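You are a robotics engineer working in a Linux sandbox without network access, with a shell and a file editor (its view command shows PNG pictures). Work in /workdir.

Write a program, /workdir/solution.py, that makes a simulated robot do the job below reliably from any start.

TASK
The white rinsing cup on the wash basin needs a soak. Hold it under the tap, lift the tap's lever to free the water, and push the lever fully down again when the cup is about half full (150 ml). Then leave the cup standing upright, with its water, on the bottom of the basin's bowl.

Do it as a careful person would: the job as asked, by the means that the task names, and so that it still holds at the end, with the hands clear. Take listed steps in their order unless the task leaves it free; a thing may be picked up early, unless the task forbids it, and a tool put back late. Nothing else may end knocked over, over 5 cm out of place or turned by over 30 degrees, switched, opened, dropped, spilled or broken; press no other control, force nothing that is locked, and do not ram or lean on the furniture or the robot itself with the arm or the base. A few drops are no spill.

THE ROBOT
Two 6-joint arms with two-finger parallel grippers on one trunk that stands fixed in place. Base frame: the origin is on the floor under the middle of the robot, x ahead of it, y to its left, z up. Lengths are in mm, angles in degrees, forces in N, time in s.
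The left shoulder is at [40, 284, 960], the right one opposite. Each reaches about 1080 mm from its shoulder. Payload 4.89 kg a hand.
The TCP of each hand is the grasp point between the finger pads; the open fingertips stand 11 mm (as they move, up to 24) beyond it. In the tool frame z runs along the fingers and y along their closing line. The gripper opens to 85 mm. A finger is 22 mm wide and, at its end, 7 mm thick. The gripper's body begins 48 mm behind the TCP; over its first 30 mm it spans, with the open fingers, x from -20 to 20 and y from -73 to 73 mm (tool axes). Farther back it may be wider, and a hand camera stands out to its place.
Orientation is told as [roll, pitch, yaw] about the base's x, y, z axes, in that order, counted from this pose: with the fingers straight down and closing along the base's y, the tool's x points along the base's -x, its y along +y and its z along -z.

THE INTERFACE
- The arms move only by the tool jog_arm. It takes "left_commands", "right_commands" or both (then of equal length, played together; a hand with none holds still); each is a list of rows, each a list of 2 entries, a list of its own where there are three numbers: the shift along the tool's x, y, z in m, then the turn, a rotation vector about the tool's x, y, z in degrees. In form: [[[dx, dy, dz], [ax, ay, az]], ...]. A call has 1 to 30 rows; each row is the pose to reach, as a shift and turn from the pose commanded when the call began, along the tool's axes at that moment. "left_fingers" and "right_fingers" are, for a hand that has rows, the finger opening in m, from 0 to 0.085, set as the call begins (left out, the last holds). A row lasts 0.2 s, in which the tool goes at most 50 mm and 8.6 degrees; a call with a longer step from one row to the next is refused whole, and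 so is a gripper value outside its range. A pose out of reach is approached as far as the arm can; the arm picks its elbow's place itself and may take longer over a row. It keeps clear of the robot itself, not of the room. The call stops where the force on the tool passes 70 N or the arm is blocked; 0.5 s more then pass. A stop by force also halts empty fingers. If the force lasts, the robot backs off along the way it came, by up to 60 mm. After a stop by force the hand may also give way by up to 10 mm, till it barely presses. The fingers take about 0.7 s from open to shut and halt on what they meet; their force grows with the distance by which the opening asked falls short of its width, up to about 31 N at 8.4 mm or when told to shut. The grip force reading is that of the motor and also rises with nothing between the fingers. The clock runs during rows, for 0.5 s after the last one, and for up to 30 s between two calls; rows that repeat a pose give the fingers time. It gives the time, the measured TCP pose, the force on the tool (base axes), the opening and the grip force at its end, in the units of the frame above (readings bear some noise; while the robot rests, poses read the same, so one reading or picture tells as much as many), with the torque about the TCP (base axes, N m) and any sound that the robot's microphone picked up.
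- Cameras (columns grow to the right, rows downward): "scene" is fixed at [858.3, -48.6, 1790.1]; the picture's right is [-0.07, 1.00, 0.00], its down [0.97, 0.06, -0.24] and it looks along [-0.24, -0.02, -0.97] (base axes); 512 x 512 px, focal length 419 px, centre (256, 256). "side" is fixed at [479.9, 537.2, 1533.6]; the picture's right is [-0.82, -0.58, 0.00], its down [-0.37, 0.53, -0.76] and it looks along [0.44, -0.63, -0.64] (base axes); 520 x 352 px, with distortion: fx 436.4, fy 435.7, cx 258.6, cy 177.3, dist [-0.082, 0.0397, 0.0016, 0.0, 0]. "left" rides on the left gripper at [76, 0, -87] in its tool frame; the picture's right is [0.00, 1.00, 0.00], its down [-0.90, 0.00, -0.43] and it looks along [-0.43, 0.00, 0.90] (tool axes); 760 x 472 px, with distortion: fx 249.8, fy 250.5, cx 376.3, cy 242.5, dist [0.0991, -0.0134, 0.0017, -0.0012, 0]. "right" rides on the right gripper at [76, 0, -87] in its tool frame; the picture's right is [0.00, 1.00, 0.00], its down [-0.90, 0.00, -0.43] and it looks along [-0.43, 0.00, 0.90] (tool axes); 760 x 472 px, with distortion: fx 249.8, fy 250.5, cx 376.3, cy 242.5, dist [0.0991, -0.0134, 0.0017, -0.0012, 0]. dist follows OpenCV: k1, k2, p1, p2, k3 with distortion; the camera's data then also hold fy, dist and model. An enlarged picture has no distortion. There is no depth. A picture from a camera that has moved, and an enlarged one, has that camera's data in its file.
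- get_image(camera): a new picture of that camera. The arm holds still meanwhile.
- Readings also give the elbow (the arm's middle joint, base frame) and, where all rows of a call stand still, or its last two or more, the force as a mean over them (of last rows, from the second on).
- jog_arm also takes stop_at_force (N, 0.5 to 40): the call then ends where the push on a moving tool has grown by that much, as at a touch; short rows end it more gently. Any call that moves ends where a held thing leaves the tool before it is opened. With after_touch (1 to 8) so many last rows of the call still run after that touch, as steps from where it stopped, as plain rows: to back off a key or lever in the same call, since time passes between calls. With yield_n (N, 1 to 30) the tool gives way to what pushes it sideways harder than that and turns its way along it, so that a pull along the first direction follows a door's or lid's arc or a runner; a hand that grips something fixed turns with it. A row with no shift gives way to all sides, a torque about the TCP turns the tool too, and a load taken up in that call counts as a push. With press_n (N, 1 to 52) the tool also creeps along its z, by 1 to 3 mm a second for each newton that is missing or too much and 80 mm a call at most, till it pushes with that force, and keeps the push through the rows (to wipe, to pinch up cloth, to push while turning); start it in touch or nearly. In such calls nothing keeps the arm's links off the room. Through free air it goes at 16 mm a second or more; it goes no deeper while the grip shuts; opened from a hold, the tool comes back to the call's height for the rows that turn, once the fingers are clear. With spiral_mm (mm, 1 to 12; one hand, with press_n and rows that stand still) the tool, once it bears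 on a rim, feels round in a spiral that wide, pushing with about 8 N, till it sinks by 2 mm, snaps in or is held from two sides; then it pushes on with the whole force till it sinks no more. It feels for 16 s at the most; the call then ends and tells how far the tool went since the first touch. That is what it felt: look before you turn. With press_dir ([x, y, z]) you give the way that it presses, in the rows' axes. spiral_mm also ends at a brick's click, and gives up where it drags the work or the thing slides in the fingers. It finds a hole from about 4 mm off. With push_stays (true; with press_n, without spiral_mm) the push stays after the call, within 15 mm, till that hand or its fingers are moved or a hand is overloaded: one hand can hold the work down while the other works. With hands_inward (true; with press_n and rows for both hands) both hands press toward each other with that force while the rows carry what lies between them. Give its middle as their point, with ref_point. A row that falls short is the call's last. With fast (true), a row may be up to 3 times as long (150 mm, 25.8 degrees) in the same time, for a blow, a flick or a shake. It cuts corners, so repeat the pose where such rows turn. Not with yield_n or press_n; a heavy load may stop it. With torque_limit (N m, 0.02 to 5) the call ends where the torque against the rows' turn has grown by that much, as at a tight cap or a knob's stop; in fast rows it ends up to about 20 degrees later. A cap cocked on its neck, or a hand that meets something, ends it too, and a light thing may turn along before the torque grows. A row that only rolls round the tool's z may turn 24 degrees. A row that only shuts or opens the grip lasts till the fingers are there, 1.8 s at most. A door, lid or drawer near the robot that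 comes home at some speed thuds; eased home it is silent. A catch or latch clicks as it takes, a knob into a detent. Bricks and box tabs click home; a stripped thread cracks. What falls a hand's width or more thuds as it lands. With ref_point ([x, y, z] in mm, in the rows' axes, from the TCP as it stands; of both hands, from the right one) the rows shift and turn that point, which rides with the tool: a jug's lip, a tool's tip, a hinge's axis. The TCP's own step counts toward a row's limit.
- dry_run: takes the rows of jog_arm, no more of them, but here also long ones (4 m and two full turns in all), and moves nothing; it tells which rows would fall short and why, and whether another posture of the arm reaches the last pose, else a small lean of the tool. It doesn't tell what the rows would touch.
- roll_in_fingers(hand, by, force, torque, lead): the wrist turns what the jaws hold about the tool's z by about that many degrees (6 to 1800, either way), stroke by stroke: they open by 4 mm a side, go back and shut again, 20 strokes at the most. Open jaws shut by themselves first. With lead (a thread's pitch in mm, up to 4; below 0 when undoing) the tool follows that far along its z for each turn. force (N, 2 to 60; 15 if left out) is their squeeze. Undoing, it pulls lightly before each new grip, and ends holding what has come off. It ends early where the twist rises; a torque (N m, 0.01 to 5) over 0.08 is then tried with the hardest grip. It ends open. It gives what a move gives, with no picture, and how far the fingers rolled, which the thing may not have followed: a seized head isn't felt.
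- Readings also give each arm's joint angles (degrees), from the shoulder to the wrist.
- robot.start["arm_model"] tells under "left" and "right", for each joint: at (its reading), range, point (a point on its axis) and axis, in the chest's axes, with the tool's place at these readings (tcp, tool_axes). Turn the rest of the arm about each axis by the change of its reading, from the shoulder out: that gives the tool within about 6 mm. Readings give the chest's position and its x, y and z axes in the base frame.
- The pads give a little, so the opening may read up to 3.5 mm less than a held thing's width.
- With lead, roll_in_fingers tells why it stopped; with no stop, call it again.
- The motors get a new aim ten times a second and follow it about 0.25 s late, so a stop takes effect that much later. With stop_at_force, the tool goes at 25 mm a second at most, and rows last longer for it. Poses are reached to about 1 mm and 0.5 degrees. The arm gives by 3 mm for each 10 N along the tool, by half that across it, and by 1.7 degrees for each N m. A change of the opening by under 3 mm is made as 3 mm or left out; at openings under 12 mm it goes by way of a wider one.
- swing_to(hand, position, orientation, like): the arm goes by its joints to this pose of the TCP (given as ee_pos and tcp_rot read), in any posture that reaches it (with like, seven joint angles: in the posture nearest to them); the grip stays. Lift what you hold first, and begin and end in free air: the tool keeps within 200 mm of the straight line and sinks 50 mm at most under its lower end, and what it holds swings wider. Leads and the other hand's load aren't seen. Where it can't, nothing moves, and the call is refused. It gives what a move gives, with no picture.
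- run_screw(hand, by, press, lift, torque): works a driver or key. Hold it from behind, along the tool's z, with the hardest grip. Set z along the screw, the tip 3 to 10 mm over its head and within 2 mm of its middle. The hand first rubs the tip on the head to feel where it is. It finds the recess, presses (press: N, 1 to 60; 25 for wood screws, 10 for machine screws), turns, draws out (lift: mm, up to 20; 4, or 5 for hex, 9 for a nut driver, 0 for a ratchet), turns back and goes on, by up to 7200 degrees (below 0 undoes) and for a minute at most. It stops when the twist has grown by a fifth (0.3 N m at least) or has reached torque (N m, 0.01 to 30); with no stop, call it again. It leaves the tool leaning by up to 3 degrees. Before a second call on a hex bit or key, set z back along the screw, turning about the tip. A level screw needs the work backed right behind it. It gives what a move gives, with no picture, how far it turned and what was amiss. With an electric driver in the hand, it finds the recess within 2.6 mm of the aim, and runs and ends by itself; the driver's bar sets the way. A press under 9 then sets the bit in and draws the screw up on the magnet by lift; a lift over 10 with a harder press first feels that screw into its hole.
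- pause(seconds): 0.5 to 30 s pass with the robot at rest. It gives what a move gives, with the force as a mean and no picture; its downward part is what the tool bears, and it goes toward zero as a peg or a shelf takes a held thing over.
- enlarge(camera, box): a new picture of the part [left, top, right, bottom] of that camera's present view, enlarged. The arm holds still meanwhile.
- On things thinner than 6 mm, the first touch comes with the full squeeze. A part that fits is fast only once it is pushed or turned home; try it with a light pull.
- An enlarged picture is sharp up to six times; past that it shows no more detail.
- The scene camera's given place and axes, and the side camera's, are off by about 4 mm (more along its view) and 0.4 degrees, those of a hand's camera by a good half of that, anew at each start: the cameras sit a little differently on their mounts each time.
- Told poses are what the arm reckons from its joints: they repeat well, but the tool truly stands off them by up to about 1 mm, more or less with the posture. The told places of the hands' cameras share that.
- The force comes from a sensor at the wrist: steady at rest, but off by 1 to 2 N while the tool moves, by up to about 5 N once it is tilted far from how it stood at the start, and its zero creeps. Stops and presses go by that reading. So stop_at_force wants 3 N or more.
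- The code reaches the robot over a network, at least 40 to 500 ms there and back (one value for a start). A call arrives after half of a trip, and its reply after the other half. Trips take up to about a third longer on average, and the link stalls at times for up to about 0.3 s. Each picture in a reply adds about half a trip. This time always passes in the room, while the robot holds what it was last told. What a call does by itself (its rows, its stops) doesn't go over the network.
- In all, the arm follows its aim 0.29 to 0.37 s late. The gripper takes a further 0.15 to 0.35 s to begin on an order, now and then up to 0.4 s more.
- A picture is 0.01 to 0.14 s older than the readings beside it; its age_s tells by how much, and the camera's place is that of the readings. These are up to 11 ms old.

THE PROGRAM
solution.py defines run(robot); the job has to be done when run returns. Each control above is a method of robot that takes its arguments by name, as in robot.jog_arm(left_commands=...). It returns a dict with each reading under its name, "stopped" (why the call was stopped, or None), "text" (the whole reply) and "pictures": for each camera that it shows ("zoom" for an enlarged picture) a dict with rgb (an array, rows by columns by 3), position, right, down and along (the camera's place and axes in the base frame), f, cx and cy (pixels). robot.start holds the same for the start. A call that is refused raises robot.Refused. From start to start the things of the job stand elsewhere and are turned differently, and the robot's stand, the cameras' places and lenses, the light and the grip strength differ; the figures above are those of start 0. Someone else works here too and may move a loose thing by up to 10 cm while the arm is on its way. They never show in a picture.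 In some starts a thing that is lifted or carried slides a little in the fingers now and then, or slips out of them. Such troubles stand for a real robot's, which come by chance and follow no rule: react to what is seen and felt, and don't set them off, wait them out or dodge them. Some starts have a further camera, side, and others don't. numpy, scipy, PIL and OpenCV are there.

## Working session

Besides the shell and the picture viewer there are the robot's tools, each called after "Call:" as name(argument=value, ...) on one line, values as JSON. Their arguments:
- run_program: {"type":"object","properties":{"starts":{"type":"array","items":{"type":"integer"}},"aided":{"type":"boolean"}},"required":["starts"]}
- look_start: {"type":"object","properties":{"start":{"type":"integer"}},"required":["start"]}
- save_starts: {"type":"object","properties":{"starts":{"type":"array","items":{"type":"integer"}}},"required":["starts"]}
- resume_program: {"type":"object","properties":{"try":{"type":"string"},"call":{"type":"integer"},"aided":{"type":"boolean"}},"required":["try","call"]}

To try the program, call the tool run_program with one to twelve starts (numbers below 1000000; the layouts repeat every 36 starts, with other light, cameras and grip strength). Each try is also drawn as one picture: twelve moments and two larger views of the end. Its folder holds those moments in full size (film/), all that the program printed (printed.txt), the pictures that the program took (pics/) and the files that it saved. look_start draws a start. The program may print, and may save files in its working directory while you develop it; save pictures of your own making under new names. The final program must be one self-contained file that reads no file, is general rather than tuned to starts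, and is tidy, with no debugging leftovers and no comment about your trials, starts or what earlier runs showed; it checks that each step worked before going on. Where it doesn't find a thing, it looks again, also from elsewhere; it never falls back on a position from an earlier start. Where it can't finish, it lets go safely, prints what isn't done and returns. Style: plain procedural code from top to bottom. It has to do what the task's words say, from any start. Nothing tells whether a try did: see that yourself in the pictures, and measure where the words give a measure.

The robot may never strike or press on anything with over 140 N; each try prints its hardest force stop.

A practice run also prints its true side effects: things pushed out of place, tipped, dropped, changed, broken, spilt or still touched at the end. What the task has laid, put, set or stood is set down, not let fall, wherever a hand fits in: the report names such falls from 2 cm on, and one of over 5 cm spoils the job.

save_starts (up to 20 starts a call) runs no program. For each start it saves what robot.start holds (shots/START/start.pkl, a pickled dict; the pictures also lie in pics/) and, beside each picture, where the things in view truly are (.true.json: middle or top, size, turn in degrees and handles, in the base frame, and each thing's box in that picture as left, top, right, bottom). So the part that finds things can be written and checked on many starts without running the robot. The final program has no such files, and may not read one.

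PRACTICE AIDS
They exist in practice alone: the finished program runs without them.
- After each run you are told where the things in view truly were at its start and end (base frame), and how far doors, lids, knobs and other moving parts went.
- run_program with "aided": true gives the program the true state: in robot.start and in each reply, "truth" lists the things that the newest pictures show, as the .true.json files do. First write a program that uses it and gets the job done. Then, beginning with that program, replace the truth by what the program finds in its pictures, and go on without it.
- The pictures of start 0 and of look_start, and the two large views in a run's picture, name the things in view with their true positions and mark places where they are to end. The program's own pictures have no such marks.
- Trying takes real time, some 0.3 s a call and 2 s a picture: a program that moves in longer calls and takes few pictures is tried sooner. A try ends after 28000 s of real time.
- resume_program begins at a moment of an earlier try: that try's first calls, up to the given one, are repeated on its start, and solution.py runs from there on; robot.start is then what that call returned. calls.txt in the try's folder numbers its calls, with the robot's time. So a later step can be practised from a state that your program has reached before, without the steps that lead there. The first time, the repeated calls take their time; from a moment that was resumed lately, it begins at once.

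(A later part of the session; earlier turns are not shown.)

Call:
run_program(starts=[3,9,10,12,14,34,16,52,88,124], aided=true)

```text
start 3: the program ran to its end; ended at 138 s after 97 calls; force stops 0; side effects: none; picture: runs/027_start3/film.png
truly, at the start (base frame, mm): rinsing cup middle [984.0, -71.0, 868.0], turned -90.0 degrees; wash basin top [805.0, -147.0, 677.0], turned -90.0 degrees; hair oil spray spray button middle [438.0, -399.0, 759.0], slid to -0.0 (shut 0.0, open 5.0); foot spray can cap middle [483.0, -427.0, 745.0], turned -70.0 degrees
truly, at the end (base frame, mm): rinsing cup middle [806.0, -144.0, 724.0], turned -116.0 degrees; wash basin top [805.0, -147.0, 677.0], turned -90.0 degrees; basin tap lever middle [984.0, -134.0, 914.0], turned to -0.0 degrees (shut 0.0, open 26.0); basin tap heat collar middle [988.0, -143.0, 889.0], turned to -3.8 degrees (shut -45.0, open 45.0); face wash bottle middle [986.0, -314.0, 920.0], turned -58.0 degrees; face wash bottle pump middle [980.0, -317.0, 1048.0], slid to -0.0 (shut 0.0, open 14.0)
truly, parts that move: hair oil spray spray button slides from 0 (shut) to 5 (open) mm: -0 at the start, -0 to -0 on the way, -0 at the end; basin tap lever turns from 0 (shut) to 26 (open) degrees: 0.6 at the start, 0 to 5.5 on the way, -0 at the end; basin tap heat collar turns from -45 (shut) to 45 (open) degrees: -0.1 at the start, -3.8 to -0.1 on the way, -3.8 at the end; face wash bottle pump slides from 0 (shut) to 14 (open) mm: -0 at the start, -0 to -0 on the way, -0 at the end
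drop ('stand_cup', 2)
Done: the tap is shut and the cup stands in the bowl with about 157 ml.

start 9: the program ran to its end; ended at 62 s after 49 calls; force stops 0; side effects: tooth cup tipped; spilled 5 ml or g; tooth cup was dropped, not set down; something was spilt; rinsing cup was let fall 7 cm into its place; picture: runs/027_start9/film.png
truly, at the start (base frame, mm): rinsing cup middle [995.0, 77.0, 868.0], turned 96.0 degrees; wash basin top [805.0, -97.0, 677.0], turned -90.0 degrees; foot spray can cap middle [483.0, -377.0, 745.0], turned -70.0 degrees; hair oil spray spray button middle [437.0, -349.0, 759.0], slid to -0.0 (shut 0.0, open 5.0); face wash bottle pump middle [980.0, -267.0, 1048.0], slid to -0.0 (shut 0.0, open 14.0); face wash bottle middle [986.0, -264.0, 920.0], turned -58.0 degrees; face mist bottle spray button middle [545.0, -512.0, 724.0], slid to -0.0 (shut 0.0, open 5.0); body spray can cap middle [410.0, -384.0, 713.0], turned 105.0 degrees; toothbrush middle [545.0, -402.0, 664.0], turned 165.0 degrees; toothbrush middle [565.0, -426.0, 664.0], turned 94.0 degrees; talc spray can cap middle [461.0, -459.0, 696.0], turned -90.0 degrees; toothbrush middle [514.0, -414.0, 664.0], turned -123.0 degrees; toothbrush middle [548.0, -454.0, 664.0], turned 22.0 degrees; toothbrush middle [516.0, -446.0, 664.0], turned -50.0 degrees
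truly, at the end (base frame, mm): rinsing cup middle [826.0, -133.0, 719.0], turned -36.0 degrees; wash basin top [805.0, -97.0, 677.0], turned -90.0 degrees; basin tap lever middle [984.0, -84.0, 914.0], turned to -0.0 degrees (shut 0.0, open 26.0); face wash bottle pump middle [980.0, -267.0, 1048.0], slid to -0.0 (shut 0.0, open 14.0); basin tap heat collar middle [988.0, -93.0, 889.0], turned to -2.4 degrees (shut -45.0, open 45.0); face wash bottle middle [986.0, -264.0, 920.0], turned -58.0 degrees; foot spray can cap middle [483.0, -377.0, 745.0], turned -70.0 degrees
truly, parts that move: hair oil spray spray button slides from 0 (shut) to 5 (open) mm: -0 at the start, -0 to -0 on the way, -0 at the end; face wash bottle pump slides from 0 (shut) to 14 (open) mm: -0 at the start, -0 to -0 on the way, -0 at the end; face mist bottle spray button slides from 0 (shut) to 5 (open) mm: -0 at the start, -0 to -0 on the way, -0 at the end; basin tap lever turns from 0 (shut) to 26 (open) degrees: -0 at the start, -0 to 5.2 on the way, -0 at the end; basin tap heat collar turns from -45 (shut) to 45 (open) degrees: 0 at the start, -2.4 to 0.2 on the way, -2.4 at the end; basin stop valve turns from 0 (shut) to 90 (open) degrees: 90 at the start, 90 to 90 on the way, 90 at the end
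drop ('pour', 2)
Not done: the cup was not found standing on the ledge or in the bowl.

start 10: the program ran to its end; ended at 115 s after 79 calls; force stops 0; side effects: none; picture: runs/027_start10/film.png
truly, at the start (base frame, mm): rinsing cup middle [992.0, 61.0, 868.0], turned -110.0 degrees; wash basin top [805.0, -47.0, 677.0], turned -90.0 degrees; face wash bottle pump middle [980.0, -217.0, 1048.0], slid to -0.0 (shut 0.0, open 14.0); foot spray can cap middle [483.0, -327.0, 745.0], turned -70.0 degrees; face wash bottle middle [986.0, -214.0, 920.0], turned -58.0 degrees; hair oil spray spray button middle [437.0, -299.0, 759.0], slid to -0.0 (shut 0.0, open 5.0); face mist bottle spray button middle [545.0, -462.0, 724.0], slid to -0.0 (shut 0.0, open 5.0); toothbrush middle [565.0, -376.0, 664.0], turned 94.0 degrees; toothbrush middle [545.0, -352.0, 664.0], turned 165.0 degrees; toothbrush middle [548.0, -404.0, 664.0], turned 22.0 degrees; talc spray can cap middle [461.0, -409.0, 696.0], turned -90.0 degrees
truly, at the end (base frame, mm): rinsing cup middle [805.0, -48.0, 724.0], turned -141.0 degrees; wash basin top [805.0, -47.0, 677.0], turned -90.0 degrees; basin tap lever middle [984.0, -34.0, 914.0], turned to 0.0 degrees (shut 0.0, open 26.0); basin tap heat collar middle [988.0, -43.0, 889.0], turned to -2.7 degrees (shut -45.0, open 45.0); face wash bottle middle [986.0, -214.0, 920.0], turned -58.0 degrees; face wash bottle pump middle [980.0, -217.0, 1048.0], slid to -0.0 (shut 0.0, open 14.0)
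truly, parts that move: face wash bottle pump slides from 0 (shut) to 14 (open) mm: -0 at the start, -0 to -0 on the way, -0 at the end; hair oil spray spray button slides from 0 (shut) to 5 (open) mm: -0 at the start, -0 to -0 on the way, -0 at the end; face mist bottle spray button slides from 0 (shut) to 5 (open) mm: -0 at the start, -0 to -0 on the way, -0 at the end; basin tap lever turns from 0 (shut) to 26 (open) degrees: -0 at the start, -0 to 5.6 on the way, 0 at the end; basin tap heat collar turns from -45 (shut) to 45 (open) degrees: 0 at the start, -2.7 to 0 on the way, -2.7 at the end
drop ('lift_cup', 2)
Done: the tap is shut and the cup stands in the bowl with about 160 ml.

start 12: the program ran to its end; ended at 121 s after 84 calls; force stops 0; side effects: none; picture: runs/027_start12/film.png
truly, at the start (base frame, mm): rinsing cup middle [975.0, 81.0, 868.0], turned -168.0 degrees; wash basin top [805.0, -47.0, 677.0], turned -90.0 degrees; face wash bottle pump middle [980.0, -217.0, 1048.0], slid to -0.0 (shut 0.0, open 14.0); hair oil spray spray button middle [437.0, -299.0, 759.0], slid to -0.0 (shut 0.0, open 5.0); foot spray can cap middle [483.0, -327.0, 745.0], turned -70.0 degrees
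truly, at the end (base frame, mm): rinsing cup middle [805.0, -47.0, 724.0], turned 173.0 degrees; wash basin top [805.0, -47.0, 677.0], turned -90.0 degrees; basin tap lever middle [984.0, -34.0, 914.0], turned to -0.0 degrees (shut 0.0, open 26.0); basin tap heat collar middle [988.0, -43.0, 889.0], turned to -2.6 degrees (shut -45.0, open 45.0); face wash bottle middle [986.0, -214.0, 920.0], turned -58.0 degrees; face wash bottle pump middle [980.0, -217.0, 1048.0], slid to -0.0 (shut 0.0, open 14.0)
truly, parts that move: face wash bottle pump slides from 0 (shut) to 14 (open) mm: -0 at the start, -0 to -0 on the way, -0 at the end; hair oil spray spray button slides from 0 (shut) to 5 (open) mm: -0 at the start, -0 to -0 on the way, -0 at the end; basin tap lever turns from 0 (shut) to 26 (open) degrees: -0 at the start, -0 to 5.1 on the way, -0 at the end; basin tap heat collar turns from -45 (shut) to 45 (open) degrees: 0 at the start, -2.6 to 0 on the way, -2.6 at the end; basin stop valve turns from 0 (shut) to 90 (open) degrees: 90 at the start, 90 to 90 on the way, 90 at the end
drop ('lift_cup', 2)
Done: the tap is shut and the cup stands in the bowl with about 159 ml.

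start 14: the program ran to its end; ended at 153 s after 92 calls; force stops 0; side effects: none; picture: runs/027_start14/film.png
truly, at the start (base frame, mm): rinsing cup middle [982.0, 133.0, 867.0], turned -90.0 degrees; wash basin top [805.0, -47.0, 677.0], turned -90.0 degrees; hair oil spray spray button middle [437.0, -299.0, 759.0], slid to -0.0 (shut 0.0, open 5.0); foot spray can cap middle [483.0, -327.0, 745.0], turned -70.0 degrees; body spray can cap middle [410.0, -334.0, 713.0], turned 105.0 degrees; sheen spray can cap middle [300.0, -329.0, 735.0], turned 155.0 degrees; talc spray can cap middle [461.0, -409.0, 696.0], turned -90.0 degrees; face mist bottle spray button middle [545.0, -462.0, 724.0], slid to -0.0 (shut 0.0, open 5.0); toothbrush middle [545.0, -352.0, 664.0], turned 165.0 degrees; toothbrush middle [514.0, -364.0, 664.0], turned -123.0 degrees
truly, at the end (base frame, mm): rinsing cup middle [805.0, -47.0, 724.0], turned -121.0 degrees; wash basin top [805.0, -47.0, 677.0], turned -90.0 degrees; basin tap lever middle [984.0, -34.0, 914.0], turned to -0.0 degrees (shut 0.0, open 26.0); basin tap heat collar middle [988.0, -43.0, 889.0], turned to -2.4 degrees (shut -45.0, open 45.0); face wash bottle middle [986.0, -214.0, 920.0], turned -58.0 degrees; face wash bottle pump middle [980.0, -217.0, 1048.0], slid to -0.0 (shut 0.0, open 14.0)
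truly, parts that move: hair oil spray spray button slides from 0 (shut) to 5 (open) mm: -0 at the start, -0 to -0 on the way, -0 at the end; face mist bottle spray button slides from 0 (shut) to 5 (open) mm: -0 at the start, -0 to -0 on the way, -0 at the end; basin tap lever turns from 0 (shut) to 26 (open) degrees: -0 at the start, -0 to 5.5 on the way, -0 at the end; basin tap heat collar turns from -45 (shut) to 45 (open) degrees: 0 at the start, -2.4 to 0 on the way, -2.4 at the end; face wash bottle pump slides from 0 (shut) to 14 (open) mm: -0 at the start, -0 to -0 on the way, -0 at the end
drop ('stand_cup', 2)
Done: the tap is shut and the cup stands in the bowl with about 160 ml.

start 34: the program ran to its end; ended at 102 s after 82 calls; force stops 0; side effects: none; picture: runs/027_start34/film.png
truly, at the start (base frame, mm): rinsing cup middle [948.0, -123.0, 868.0], turned 154.0 degrees; wash basin top [755.0, -197.0, 677.0], turned -90.0 degrees; face wash bottle pump middle [930.0, -367.0, 1048.0], slid to -0.0 (shut 0.0, open 14.0); face wash bottle middle [935.0, -364.0, 920.0], turned -58.0 degrees; basin tap lever middle [935.0, -184.0, 914.0], turned to -0.0 degrees (shut 0.0, open 26.0); basin tap heat collar middle [938.0, -193.0, 889.0], turned to -0.0 degrees (shut -45.0, open 45.0); foot spray can cap middle [433.0, -477.0, 745.0], turned -70.0 degrees; hair oil spray spray button middle [387.0, -449.0, 759.0], slid to -0.0 (shut 0.0, open 5.0); face mist bottle spray button middle [495.0, -612.0, 724.0], slid to -0.0 (shut 0.0, open 5.0)
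truly, at the end (base frame, mm): rinsing cup middle [755.0, -197.0, 724.0], turned 125.0 degrees; wash basin top [755.0, -197.0, 677.0], turned -90.0 degrees; basin tap lever middle [934.0, -184.0, 914.0], turned to 0.0 degrees (shut 0.0, open 26.0); basin tap heat collar middle [938.0, -193.0, 889.0], turned to -2.5 degrees (shut -45.0, open 45.0); face wash bottle middle [935.0, -364.0, 920.0], turned -58.0 degrees; face wash bottle pump middle [930.0, -367.0, 1048.0], slid to -0.0 (shut 0.0, open 14.0)
truly, parts that move: face wash bottle pump slides from 0 (shut) to 14 (open) mm: -0 at the start, -0 to -0 on the way, -0 at the end; basin tap lever turns from 0 (shut) to 26 (open) degrees: -0 at the start, -0 to 5.3 on the way, 0 at the end; basin tap heat collar turns from -45 (shut) to 45 (open) degrees: -0 at the start, -2.5 to -0 on the way, -2.5 at the end; hair oil spray spray button slides from 0 (shut) to 5 (open) mm: -0 at the start, -0 to -0 on the way, -0 at the end; face mist bottle spray button slides from 0 (shut) to 5 (open) mm: -0 at the start, -0 to -0 on the way, -0 at the end
drop ('lift_cup', 2)
Done: the tap is shut and the cup stands in the bowl with about 146 ml.

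start 16: the program ran to its end; ended at 96 s after 51 calls; force stops 0; side effects: tooth cup tipped; spilled 6 ml or g; tooth cup was dropped, not set down; rinsing cup was let fall 6 cm into its place; picture: runs/027_start16/film.png
truly, at the start (base frame, mm): rinsing cup middle [678.0, -706.0, 868.0], turned -82.0 degrees; wash basin top [501.0, -638.0, 677.0], turned -135.0 degrees
truly, at the end (base frame, mm): rinsing cup middle [486.0, -670.0, 718.0], turned -28.0 degrees; wash basin top [501.0, -638.0, 677.0], turned -135.0 degrees; basin tap lever middle [637.0, -755.0, 914.0], turned to -0.0 degrees (shut 0.0, open 26.0); basin tap heat collar middle [633.0, -764.0, 889.0], turned to 0.9 degrees (shut -45.0, open 45.0); face wash bottle pump middle [504.0, -881.0, 1048.0], slid to -0.0 (shut 0.0, open 14.0); face wash bottle middle [510.0, -883.0, 920.0], turned -103.0 degrees
truly, parts that move: basin tap lever turns from 0 (shut) to 26 (open) degrees: -0 at the start, -0 to 6 on the way, -0 at the end; basin tap heat collar turns from -45 (shut) to 45 (open) degrees: -0 at the start, -0 to 1.1 on the way, 0.9 at the end; face wash bottle pump slides from 0 (shut) to 14 (open) mm: -0 at the start, -0 to -0 on the way, -0 at the end
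drop ('pour', 5)
Not done: the cup was not found standing on the ledge or in the bowl.

start 52: the program ran to its end; ended at 101 s after 48 calls; force stops 0; side effects: tooth cup tipped; spilled 5 ml or g; tooth cup was dropped, not set down; rinsing cup was let fall 6 cm into its place; picture: runs/027_start52/film.png
truly, at the start (base frame, mm): rinsing cup middle [678.0, -706.0, 868.0], turned -82.0 degrees; wash basin top [501.0, -638.0, 677.0], turned -135.0 degrees
truly, at the end (base frame, mm): rinsing cup middle [480.0, -660.0, 717.0], turned -112.0 degrees; wash basin top [501.0, -638.0, 677.0], turned -135.0 degrees; basin tap lever middle [637.0, -755.0, 914.0], turned to -0.0 degrees (shut 0.0, open 26.0); face wash bottle pump middle [504.0, -881.0, 1048.0], slid to -0.0 (shut 0.0, open 14.0); basin tap heat collar middle [633.0, -764.0, 889.0], turned to 1.1 degrees (shut -45.0, open 45.0); face wash bottle middle [510.0, -883.0, 920.0], turned -103.0 degrees; foot spray can cap middle [75.0, -607.0, 745.0], turned -115.0 degrees
truly, parts that move: basin tap lever turns from 0 (shut) to 26 (open) degrees: -0 at the start, -0 to 5 on the way, -0 at the end; basin tap heat collar turns from -45 (shut) to 45 (open) degrees: -0 at the start, -0 to 1.3 on the way, 1.1 at the end; face wash bottle pump slides from 0 (shut) to 14 (open) mm: -0 at the start, -0 to -0 on the way, -0 at the end; basin stop valve turns from 0 (shut) to 90 (open) degrees: 90 at the start, 90 to 90 on the way, 90 at the end
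drop ('pour', 5)
Not done: the right hand was held up: stopped in row 10 (right hand): the arm was blocked; the commanded pose is now the measured one.

start 88: the program ran to its end; ended at 113 s after 64 calls; force stops 0; side effects: tooth cup tipped; tooth cup was dropped, not set down; rinsing cup was let fall 9 cm into its place; picture: runs/027_start88/film.png
truly, at the start (base frame, mm): rinsing cup middle [678.0, -706.0, 868.0], turned -82.0 degrees; wash basin top [501.0, -638.0, 677.0], turned -135.0 degrees; hair oil spray spray button middle [63.0, -555.0, 759.0], slid to -0.0 (shut 0.0, open 5.0)
truly, at the end (base frame, mm): rinsing cup middle [504.0, -635.0, 716.0], turned -35.0 degrees; wash basin top [501.0, -638.0, 677.0], turned -135.0 degrees; basin tap lever middle [638.0, -755.0, 914.0], turned to -0.0 degrees (shut 0.0, open 26.0); basin tap heat collar middle [633.0, -764.0, 889.0], turned to 1.6 degrees (shut -45.0, open 45.0); face wash bottle pump middle [504.0, -881.0, 1048.0], slid to -0.0 (shut 0.0, open 14.0); face wash bottle middle [510.0, -883.0, 920.0], turned -103.0 degrees
truly, parts that move: hair oil spray spray button slides from 0 (shut) to 5 (open) mm: -0 at the start, -0 to -0 on the way, -0 at the end; basin tap lever turns from 0 (shut) to 26 (open) degrees: -0 at the start, -0 to 4.8 on the way, -0 at the end; basin tap heat collar turns from -45 (shut) to 45 (open) degrees: -0 at the start, -0 to 1.7 on the way, 1.6 at the end; face wash bottle pump slides from 0 (shut) to 14 (open) mm: -0 at the start, -0 to -0 on the way, -0 at the end
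drop ('shut_tap', 1)
Not done: the cup was not found standing on the ledge or in the bowl.

start 124: the program ran to its end; ended at 114 s after 56 calls; force stops 0; side effects: tooth cup tipped; spilled 7 ml or g; tooth cup was dropped, not set down; rinsing cup was let fall 9 cm into its place; picture: runs/027_start124/film.png
truly, at the start (base frame, mm): rinsing cup middle [678.0, -706.0, 868.0], turned -82.0 degrees; wash basin top [501.0, -638.0, 677.0], turned -135.0 degrees
truly, at the end (base frame, mm): rinsing cup middle [509.0, -626.0, 717.0], turned -57.0 degrees; wash basin top [501.0, -638.0, 677.0], turned -135.0 degrees; basin tap lever middle [638.0, -755.0, 914.0], turned to -0.0 degrees (shut 0.0, open 26.0); basin tap heat collar middle [633.0, -764.0, 889.0], turned to 1.5 degrees (shut -45.0, open 45.0); face wash bottle pump middle [504.0, -881.0, 1048.0], slid to -0.0 (shut 0.0, open 14.0); face wash bottle middle [510.0, -883.0, 920.0], turned -103.0 degrees
truly, parts that move: basin tap lever turns from 0 (shut) to 26 (open) degrees: -0 at the start, -0 to 5.9 on the way, -0 at the end; basin tap heat collar turns from -45 (shut) to 45 (open) degrees: -0 at the start, -0 to 1.5 on the way, 1.5 at the end; face wash bottle pump slides from 0 (shut) to 14 (open) mm: -0 at the start, -0 to -0 on the way, -0 at the end
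drop ('shut_tap', 1)
Not done: the cup was not found standing on the ledge or in the bowl.
```

```bash
cd /workdir; cp dev/main.py solution.py
```

```text
(no output)
```

```bash
cd /workdir; ls; ls dev; cmp dev/main.py solution.py && echo same; wc -l solution.py; sed -n 1,330p solution.py
```

```text
dev
pics
runs
shots
solution.py
start0
v
c1.py
c10.py
c11.py
c12.py
c13.py
c14.py
c15.py
c16.py
c17.py
c2.py
c20.py
c21.py
c22.py
c23.py
c24.py
c25.py
c26.py
c27.py
c28.py
c3.py
c30.py
c31.py
c32.py
c33.py
c34.py
c35.py
c36.py
c37.py
c38.py
c39.py
c4.py
c40.py
c41.py
c42.py
c43.py
c44.py
c5.py
c6.py
c7.py
c8.py
c9.py
cal.pkl
drop.py
dv.py
e1.py
e2.py
e3.py
e4.py
e5.py
e6.py
e7.py
geo.py
lib0.py
lib1.py
main.py
main_v1.py
main_v2.py
main_v2a.py
main_v3.py
model.py
off.py
rep.py
s1.py
see.py
show.py
summ.py
summ2.py
t1.py
t2.py
wrap.py
x1.py
same
807 solution.py
"""Half fill the rinsing cup at the tap and stand it on the bottom of the basin's bowl.

The left hand holds the cup by its rim; the right hand works the lever and watches the water rise.
Where the left arm can't reach the basin, the right hand holds the cup and works the lever with its knuckle.
Things are found by fitting their outlines to the edges in the pictures.
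Lengths are in mm, angles in degrees, water in ml. Places are given in the basin's frame:
origin on the floor under the drain, x toward the wall, y to the left, z up.
"""
import cv2
import numpy as np
from scipy.spatial.transform import Rotation

HANDS = ("left", "right")
UP = np.array([0.0, 0.0, 1.0])
RNG = np.random.default_rng(0)

# A hand camera's place and its axes (right, down, along) in the tool frame, and edges of the open gripper.
LENS = np.array([75.8, 0.0, -86.6])
LENS_AXES = np.array([[0.0, -0.9026, -0.4305], [1.0, 0.0, 0.0], [0.0, -0.4305, 0.9026]])
GRIPPER_LINES = [[(8, 42.6, 11.6), (-8.5, 42.6, 11.4)], [(-10.6, 42.6, 8), (-10.7, 42.6, -25)],
                 [(11.2, 49.2, 6), (11.2, 49.2, 0)], [(12, 14, -48.9), (12, 7.7, -48.9), (11.8, 0, -50.8)]]

# The basin's left half: outer rim, edge of the bowl, joint with the wall.
BASIN_LINES = [
    [(x, y, 789) for x, y in [(200, 253), (50, 253), (-30, 248), (-91, 236), (-140, 206), (-173, 164), (-195, 109),
                              (-206, 45), (-206, 0)]],
    [(x, y, 803) for x, y in [(50, 204), (0, 207), (-51, 203), (-101, 179), (-132, 141), (-152, 81), (-156, 30), (-156, 0)]],
    [(230, 200, 826), (230, 0, 826)]]
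DRAIN = np.array([0.2, -0.5, 672.3])
NOZZLE = np.array([91.0, 3.7, 870.0])
LEVER_TIP = np.array([163.3, 61.8, 935.7])
LEVER_KNEE = np.array([172.6, 33.0, 927.6])
LEVER_PIVOT = np.array([183.0, 4.0, 905.0])
LEVER_HINGE = np.array([0.9435, 0.3312, 0.0])
LEVER_RISE = np.array([0.149, -0.424, 0.893])

# The edges of the cup's lip (see round_outline), and places of the middle of its rim.
LIP_RINGS = [(-1.5, 39.7, -80, 80, 22), (-1.2, 43.7, 80, 280, 26), (-9.5, 43.7, -80, 80, 14)]
RIM_ON_LEDGE = 916
RIM_ON_DRAIN = 772
OVER_BOWL = np.array([20.0, 15.0, 858.0])
BESIDE_SPOUT = np.array([50.0, 75.0, 858.0])

# The two ways to work: how far the hand with the cup leans back, the side where it takes the cup on the ledge,
# where it holds the rim under the tap, and the sector of the cup's far wall that the right camera sees there.
TWO_HANDED = {"hands": HANDS, "holder": "left", "lean": 30, "side": 90, "under tap": (67, 3, 855), "sector": (-20, 70)}
ONE_HANDED = {"hands": ["right"], "holder": "right", "lean": 0, "side": 105, "under tap": (67, 18, 855), "sector": (-45, 12)}
LEFT_REACH = 1020  # from the left arm's foot to the nozzle

# Where the lever's tip lies in the tool frame when the outer finger's knuckle lifts it and when it presses it,
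# and how far the hand then tilts, which keeps both the cup off the basin and the wrist off the wall.
LIFTING = (0, 53, -81), 2
PRESSING = (0, 29, -11), 7

WANTED_WATER = 150
SHUTTING_TIME = 1.2  # seconds from the order to the last drop
STATE = {}


class CupLost(Exception):
    """The cup is no longer in the fingers."""


# ---------------------------------------------------------------- geometry

def unit(v):
    v = np.asarray(v, float)
    return v / np.linalg.norm(v, axis=-1, keepdims=True)


def turn_about(axis, degrees):
    return Rotation.from_rotvec(axis * degrees, degrees=True).as_matrix()


def turn_onto(a, b):
    """The shortest turn that brings direction a onto direction b."""
    return Rotation.from_quat([*np.cross(a, b), 1 + a @ b]).as_matrix()


def tilt_of(axis):
    return np.degrees(np.arccos(np.clip(axis[2], -1, 1)))


def to_basin(place, axes):
    return (place - STATE["origin"]) @ STATE["turn"], STATE["turn"].T @ axes


def to_base(place, axes):
    return STATE["origin"] + STATE["turn"] @ place, STATE["turn"] @ axes


def shift_basin(stand):
    """Move the basin's frame by x, y, z and yaw, given in that frame."""
    STATE["origin"], STATE["turn"] = to_base(stand[:3], turn_about(UP, stand[3]))


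def camera_pose(eye, target):
    """The tool pose that puts a hand's camera at eye and points it at target."""
    along = unit(np.subtract(target, eye))
    right = unit(np.cross(UP, along))
    axes = np.c_[right, np.cross(along, right), along] @ LENS_AXES.T
    return eye - axes @ LENS, axes


def pinch_pose(rim, axis, bearing, radius=39.5):
    """The tool pose that pinches the cup's wall on the side given by bearing, leaning outward and back."""
    axes = Rotation.from_euler("YXY", (180, 17, -STATE["lean"]), degrees=True).as_matrix()
    turn = turn_onto(UP, axis) @ turn_about(UP, bearing - 90)
    return rim + turn @ (-STATE["lean"] / 5, radius + 3, -5), turn @ axes


def knuckle_pose(touching, tilt, rise):
    """The pose of the hand with the cup in which a point of it touches the shut lever, or stands higher by rise."""
    axes = Rotation.from_euler("ZY", (-20, -tilt), degrees=True).as_matrix() @ pinch_pose(np.zeros(3), UP, 0)[1]
    return LEVER_TIP - 4 * unit(LEVER_TIP - LEVER_KNEE) + rise * LEVER_RISE - axes @ touching, axes


def lever_pose(lift=0.0, back=0.0):
    """The tool pose that holds the lever lifted by that angle, or stands back from it."""
    rod = unit(LEVER_TIP - LEVER_KNEE)
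    along = turn_about(rod, 57) @ unit(LEVER_HINGE - (LEVER_HINGE @ rod) * rod)
    closing = np.cross(rod, along)
    along = unit(along + 0.035 * rod)
    turn = turn_about(LEVER_HINGE, lift)
    place = LEVER_TIP - 9.5 * rod - (13 + back) * along
    return LEVER_PIVOT + turn @ (place - LEVER_PIVOT), turn @ np.c_[np.cross(closing, along), closing, along]


# ---------------------------------------------------------------- fitting outlines to pictures

def make_view(picture, frame, offset=(0, 0, 0)):
    """A picture with its camera's data in the given frame; offset corrects the camera's place along its own axes."""
    origin, turn = frame
    axes = turn.T @ np.array([picture["right"], picture["down"], picture["along"]], float).T
    view = {key: float(picture[key]) for key in ("f", "cx", "cy")}
    view.update(fy=float(picture.get("fy", picture["f"])), dist=[float(k) for k in picture.get("dist", [0] * 5)],
                eye=(picture["position"] - origin) @ turn + axes @ offset, axes=axes, rgb=picture["rgb"], fields={})
    return view


def edge_field(rgb):
    """Thin edges as doubled-angle normals whose length saturates with the contrast."""
    smooth = cv2.GaussianBlur(rgb.astype(np.float32), (0, 0), 1.1)
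    layers = np.dstack([smooth.mean(2), (smooth[..., 0] - smooth[..., 2]) / 2])
    dx, dy = cv2.Sobel(layers, -1, 1, 0), cv2.Sobel(layers, -1, 0, 1)
    cos2, sin2 = (dx * dx - dy * dy).sum(2), (2 * dx * dy).sum(2)
    power, angle = np.hypot(cos2, sin2), np.arctan2(sin2, cos2) / 2
    rows, cols = np.indices(power.shape, np.float32)
    ridge = np.ones(power.shape, bool)
    for side in (-1, 1):
        ridge &= power >= cv2.remap(power, cols + side * np.cos(angle), rows + side * np.sin(angle), cv2.INTER_LINEAR)
    gain = ridge / (power + 10 * np.median(power) + 1e-6)
    return np.dstack([cos2 * gain, sin2 * gain]).astype(np.float32)


def project(view, points):
    """Pixel columns and rows of points; what lies behind or far beside the camera lands off the picture."""
    x, y, z = np.moveaxis(((points - view["eye"]) @ view["axes"]).astype(np.float32), -1, 0)
    z = np.maximum(z, 1)
    x, y = x / z, y / z
    k1, k2, p1, p2, _ = view["dist"]
    r = np.minimum(x * x + y * y, 3)
    swell = 1 + r * (k1 + r * k2)
    x, y = x * swell + 2 * p1 * x * y + p2 * (r + 2 * x * x), y * swell + p1 * (r + 2 * y * y) + 2 * p2 * x * y
    return np.where(r < 3, view["cx"] + view["f"] * x, -99), view["cy"] + view["fy"] * y


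def support(view, outline, blur):
    """For each point of each outline, from about 0 to 1: how well an edge of its direction runs through it."""
    fields = view["fields"]
    if not fields:
        fields[0] = edge_field(view["rgb"])
    if blur not in fields:
        fields[blur] = cv2.GaussianBlur(fields[0], (0, 0), blur) * (2.5 * blur)
    points, tangents = outline
    u, v = project(view, points)
    u2, v2 = project(view, points + tangents)
    du, dv = u2 - u, v2 - v
    field = cv2.remap(fields[blur], u, v, cv2.INTER_LINEAR)
    return (field[..., 0] * (dv * dv - du * du) - field[..., 1] * 2 * du * dv) / (du * du + dv * dv + 1e-9)


def climb(score, guess, spread, blurs, count=160):
    """Cross-entropy search for the parameters that score best, on ever sharper edges."""
    mean, root = np.array(guess, float), np.diag(np.array(spread, float))
    for blur in blurs:
        for _ in range(4):
            tries = mean + RNG.normal(size=(count, len(mean))) @ root.T
            best = tries[np.argsort(score(tries, blur))[-count // 8:]]
            steps = best - mean
            root = np.linalg.cholesky(0.75 * steps.T @ steps / len(best) + 0.25 * root @ root.T)
            mean = best.mean(0)
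    return mean, score(mean[None], blurs[-1])[0]


def mirrored_outline(lines, spacing):
    """Points and tangents along polylines and along their mirror images in y."""
    points, tangents = [], []
    for line in [np.array(line) * (1, side, 1) for line in lines for side in (-1, 1)]:
        for a, b in zip(line, line[1:]):
            count = max(1, round(np.linalg.norm(b - a) / spacing))
            points += [a + (b - a) * (i + 0.5) / count for i in range(count)]
            tangents += [unit(b - a)] * count
    return np.array(points), np.array(tangents)


def round_outline(eye, foot, axis, rings=(), walls=()):
    """Outline of a round thing seen from eye, for many poses (rows of foot and axis) at once.

    rings: (height, radius, first and last angle from the side facing the eye, points);
    walls: (lower height, its radius, upper height, its radius, points on each side).
    """
    foot, axis = (a[:, None] for a in np.broadcast_arrays(np.atleast_2d(foot), unit(np.atleast_2d(axis))))
    rise = ((eye - foot) * axis).sum(-1, keepdims=True)
    out = eye - foot - rise * axis
    reach, front = np.linalg.norm(out, axis=-1, keepdims=True), unit(out)
    side = np.cross(axis, front)
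    points, tangents = [], []
    for height, radius, first, last, count in rings:
        angle = np.radians(first + (last - first) * (np.arange(count) + 0.5) / count)[:, None]
        points.append(foot + height * axis + radius * (np.cos(angle) * front + np.sin(angle) * side))
        tangents.append(np.cos(angle) * side - np.sin(angle) * front)
    for low, low_radius, high, high_radius, count in walls:
        flare = (high_radius - low_radius) / (high - low)
        cos = np.clip((low_radius + flare * (rise - low)) / reach, -1, 1)
        along = ((high - low) * (np.arange(count) + 0.5) / count)[:, None]
        for sign in (-1, 1):
            radial = cos * front + sign * np.sqrt(1 - cos * cos) * side
            points.append(foot + (low + along) * axis + (low_radius + flare * along) * radial)
            tangents.append(np.broadcast_to(axis + flare * radial, points[-1].shape))
    return np.concatenate(points, 1), np.concatenate(tangents, 1)


def joined(outlines):
    return tuple(np.vstack([outline[i].reshape(-1, 3) for outline in outlines]) for i in (0, 1))


def placed(outline, stands):
    """An outline moved to many stands (rows of x, y, z and yaw)."""
    turns = turn_about(UP, stands[:, 3:]).transpose(0, 2, 1)
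    return outline[0] @ turns + stands[:, None, :3], outline[1] @ turns


def cup_outline(eye, rim, axis):
    return round_outline(eye, rim, axis, LIP_RINGS + [(-93.8, 33.7, -80, 80, 16)], [(-90, 34.1, -18, 38.8, 12)])


def drain_outline(eye):
    around = np.radians(np.arange(30, 360, 60))
    holes = DRAIN + 12 * np.c_[np.cos(around), np.sin(around), np.zeros(6)]
    return joined([round_outline(eye, DRAIN, UP, [(0, 25.9, -180, 180, 30)]),
                   round_outline(eye, holes, UP, [(0, 2.9, -180, 180, 6)])])


def tap_outline(eye):
    """Body, lever, spout and nozzle of the tap, and the overflow ring under it."""
    body = [(822, 26.2, -90, 90, 14), (882.4, 21.8, -80, 80, 12), (896.4, 21.8, -80, 80, 12), (910.3, 21.6, -180, 180, 18)]
    return joined([
        round_outline(eye, (183.7, 3.5, 0), UP, body, [(832, 22.3, 905, 22, 10)]),
        round_outline(eye, LEVER_KNEE, LEVER_TIP - LEVER_KNEE, [(31.3, 5.5, -180, 180, 8)], [(0, 5.5, 31, 5.5, 10)]),
        round_outline(eye, (155, 5.1, 863.8), (-69.3, -1.4, 27.6), [(74.6, 10.9, -180, 180, 12)], [(0, 12.2, 65, 10.9, 10)]),
        round_outline(eye, NOZZLE, UP, [(0, 8.2, -100, 100, 6)]),
        round_outline(eye, (112.4, -0.4, 772), (-1, 0, 0.4), [(0, 7.5, -180, 180, 12)])])


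def whole_basin_outline(eye):
    return joined([tap_outline(eye), drain_outline(eye), mirrored_outline(BASIN_LINES, 30)])


def mount_error(view):
    """How far a hand camera sits off its told place, from where its view (in the tool frame) shows the open gripper."""
    points, tangents = mirrored_outline(GRIPPER_LINES, 0.8)

    def score(tries, blur):
        return support(view, (points - (tries @ view["axes"].T)[:, None], tangents), blur).mean(1)

    error, quality = climb(score, [0, 0, 0], [2, 2, 3.5], (4, 2, 1))
    return error if quality > 0.4 else np.zeros(3)


def search_basin(views):
    """The stand (base frame) of a basin that faces the robot, or None if no stand fits clearly best."""
    outline = mirrored_outline(BASIN_LINES, 30)

    def score(stands, blur):
        outlines = placed(outline, stands)
        return sum(support(view, outlines, blur).sum(1) for view in views)

    x, y, turn = np.mgrid[-100:1150:25, -1000:1001:25, -48:49:8].reshape(3, -1)
    stands = np.c_[x, y, 0 * x, turn + np.degrees(np.arctan2(y, x))][abs(np.hypot(x, y) - 800) < 300]
    scores = np.concatenate([score(part, 7) for part in np.array_split(stands, 20)])
    fits = []
    for _ in range(8):
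        guess = stands[np.argmax(scores)]
        scores[np.linalg.norm((stands - guess) * (1, 1, 1, 4), axis=1) < 70] = -np.inf
        fits.append(climb(score, guess, (15, 15, 3, 4), (5, 3, 2), 80))
    best, agreement = max(fits, key=lambda fit: fit[1])
    rivals = [other for stand, other in fits if np.linalg.norm((stand - best)[:2]) > 120]
    return best if agreement > max([40] + rivals) * 1.3 else None


def fit_fixture(views, outline_from, spread, blurs=(2, 1)):
    """How a fixed part stands off its expected place (x, y, z and yaw), and the quality of the fit."""
    outlines = [outline_from(view["eye"]) for view in views]

    def score(tries, blur):
        fit = np.mean([support(view, placed(outline, tries), blur).mean(1) for view, outline in zip(views, outlines)], 0)
        return fit - 0.002 * ((tries / spread) ** 2).sum(1)

    return climb(score, np.zeros(4), spread, blurs)


def fit_cup(views, rim, axis, spread, blurs=(4, 2, 2, 1)):
    """The middle of the cup's rim, its axis and the quality of the fit. spread: mm sideways, mm up, tilt."""
    across = np.linalg.svd([axis])[2][1:]
    spread = np.array(spread)[[0, 0, 1, 2, 2]]

    def score(tries, blur):
        rims, axes = rim + tries[:, :3], axis + tries[:, 3:] @ across
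        fit = np.mean([support(view, cup_outline(view["eye"], rims, axes), blur).mean(1) for view in views], 0)
        return fit - 0.004 * ((tries / spread) ** 2).sum(1)

    best, quality = climb(score, np.zeros(5), spread, blurs)
    return rim + best[:3], unit(axis + best[3:] @ across), quality


def align_rim(view, rim, axis):
    """The rim moved sideways to where this one view shows it, which cancels the camera's own error."""
    def score(tries, blur):
        lips = round_outline(view["eye"], rim + tries @ np.eye(2, 3), axis, LIP_RINGS)
```

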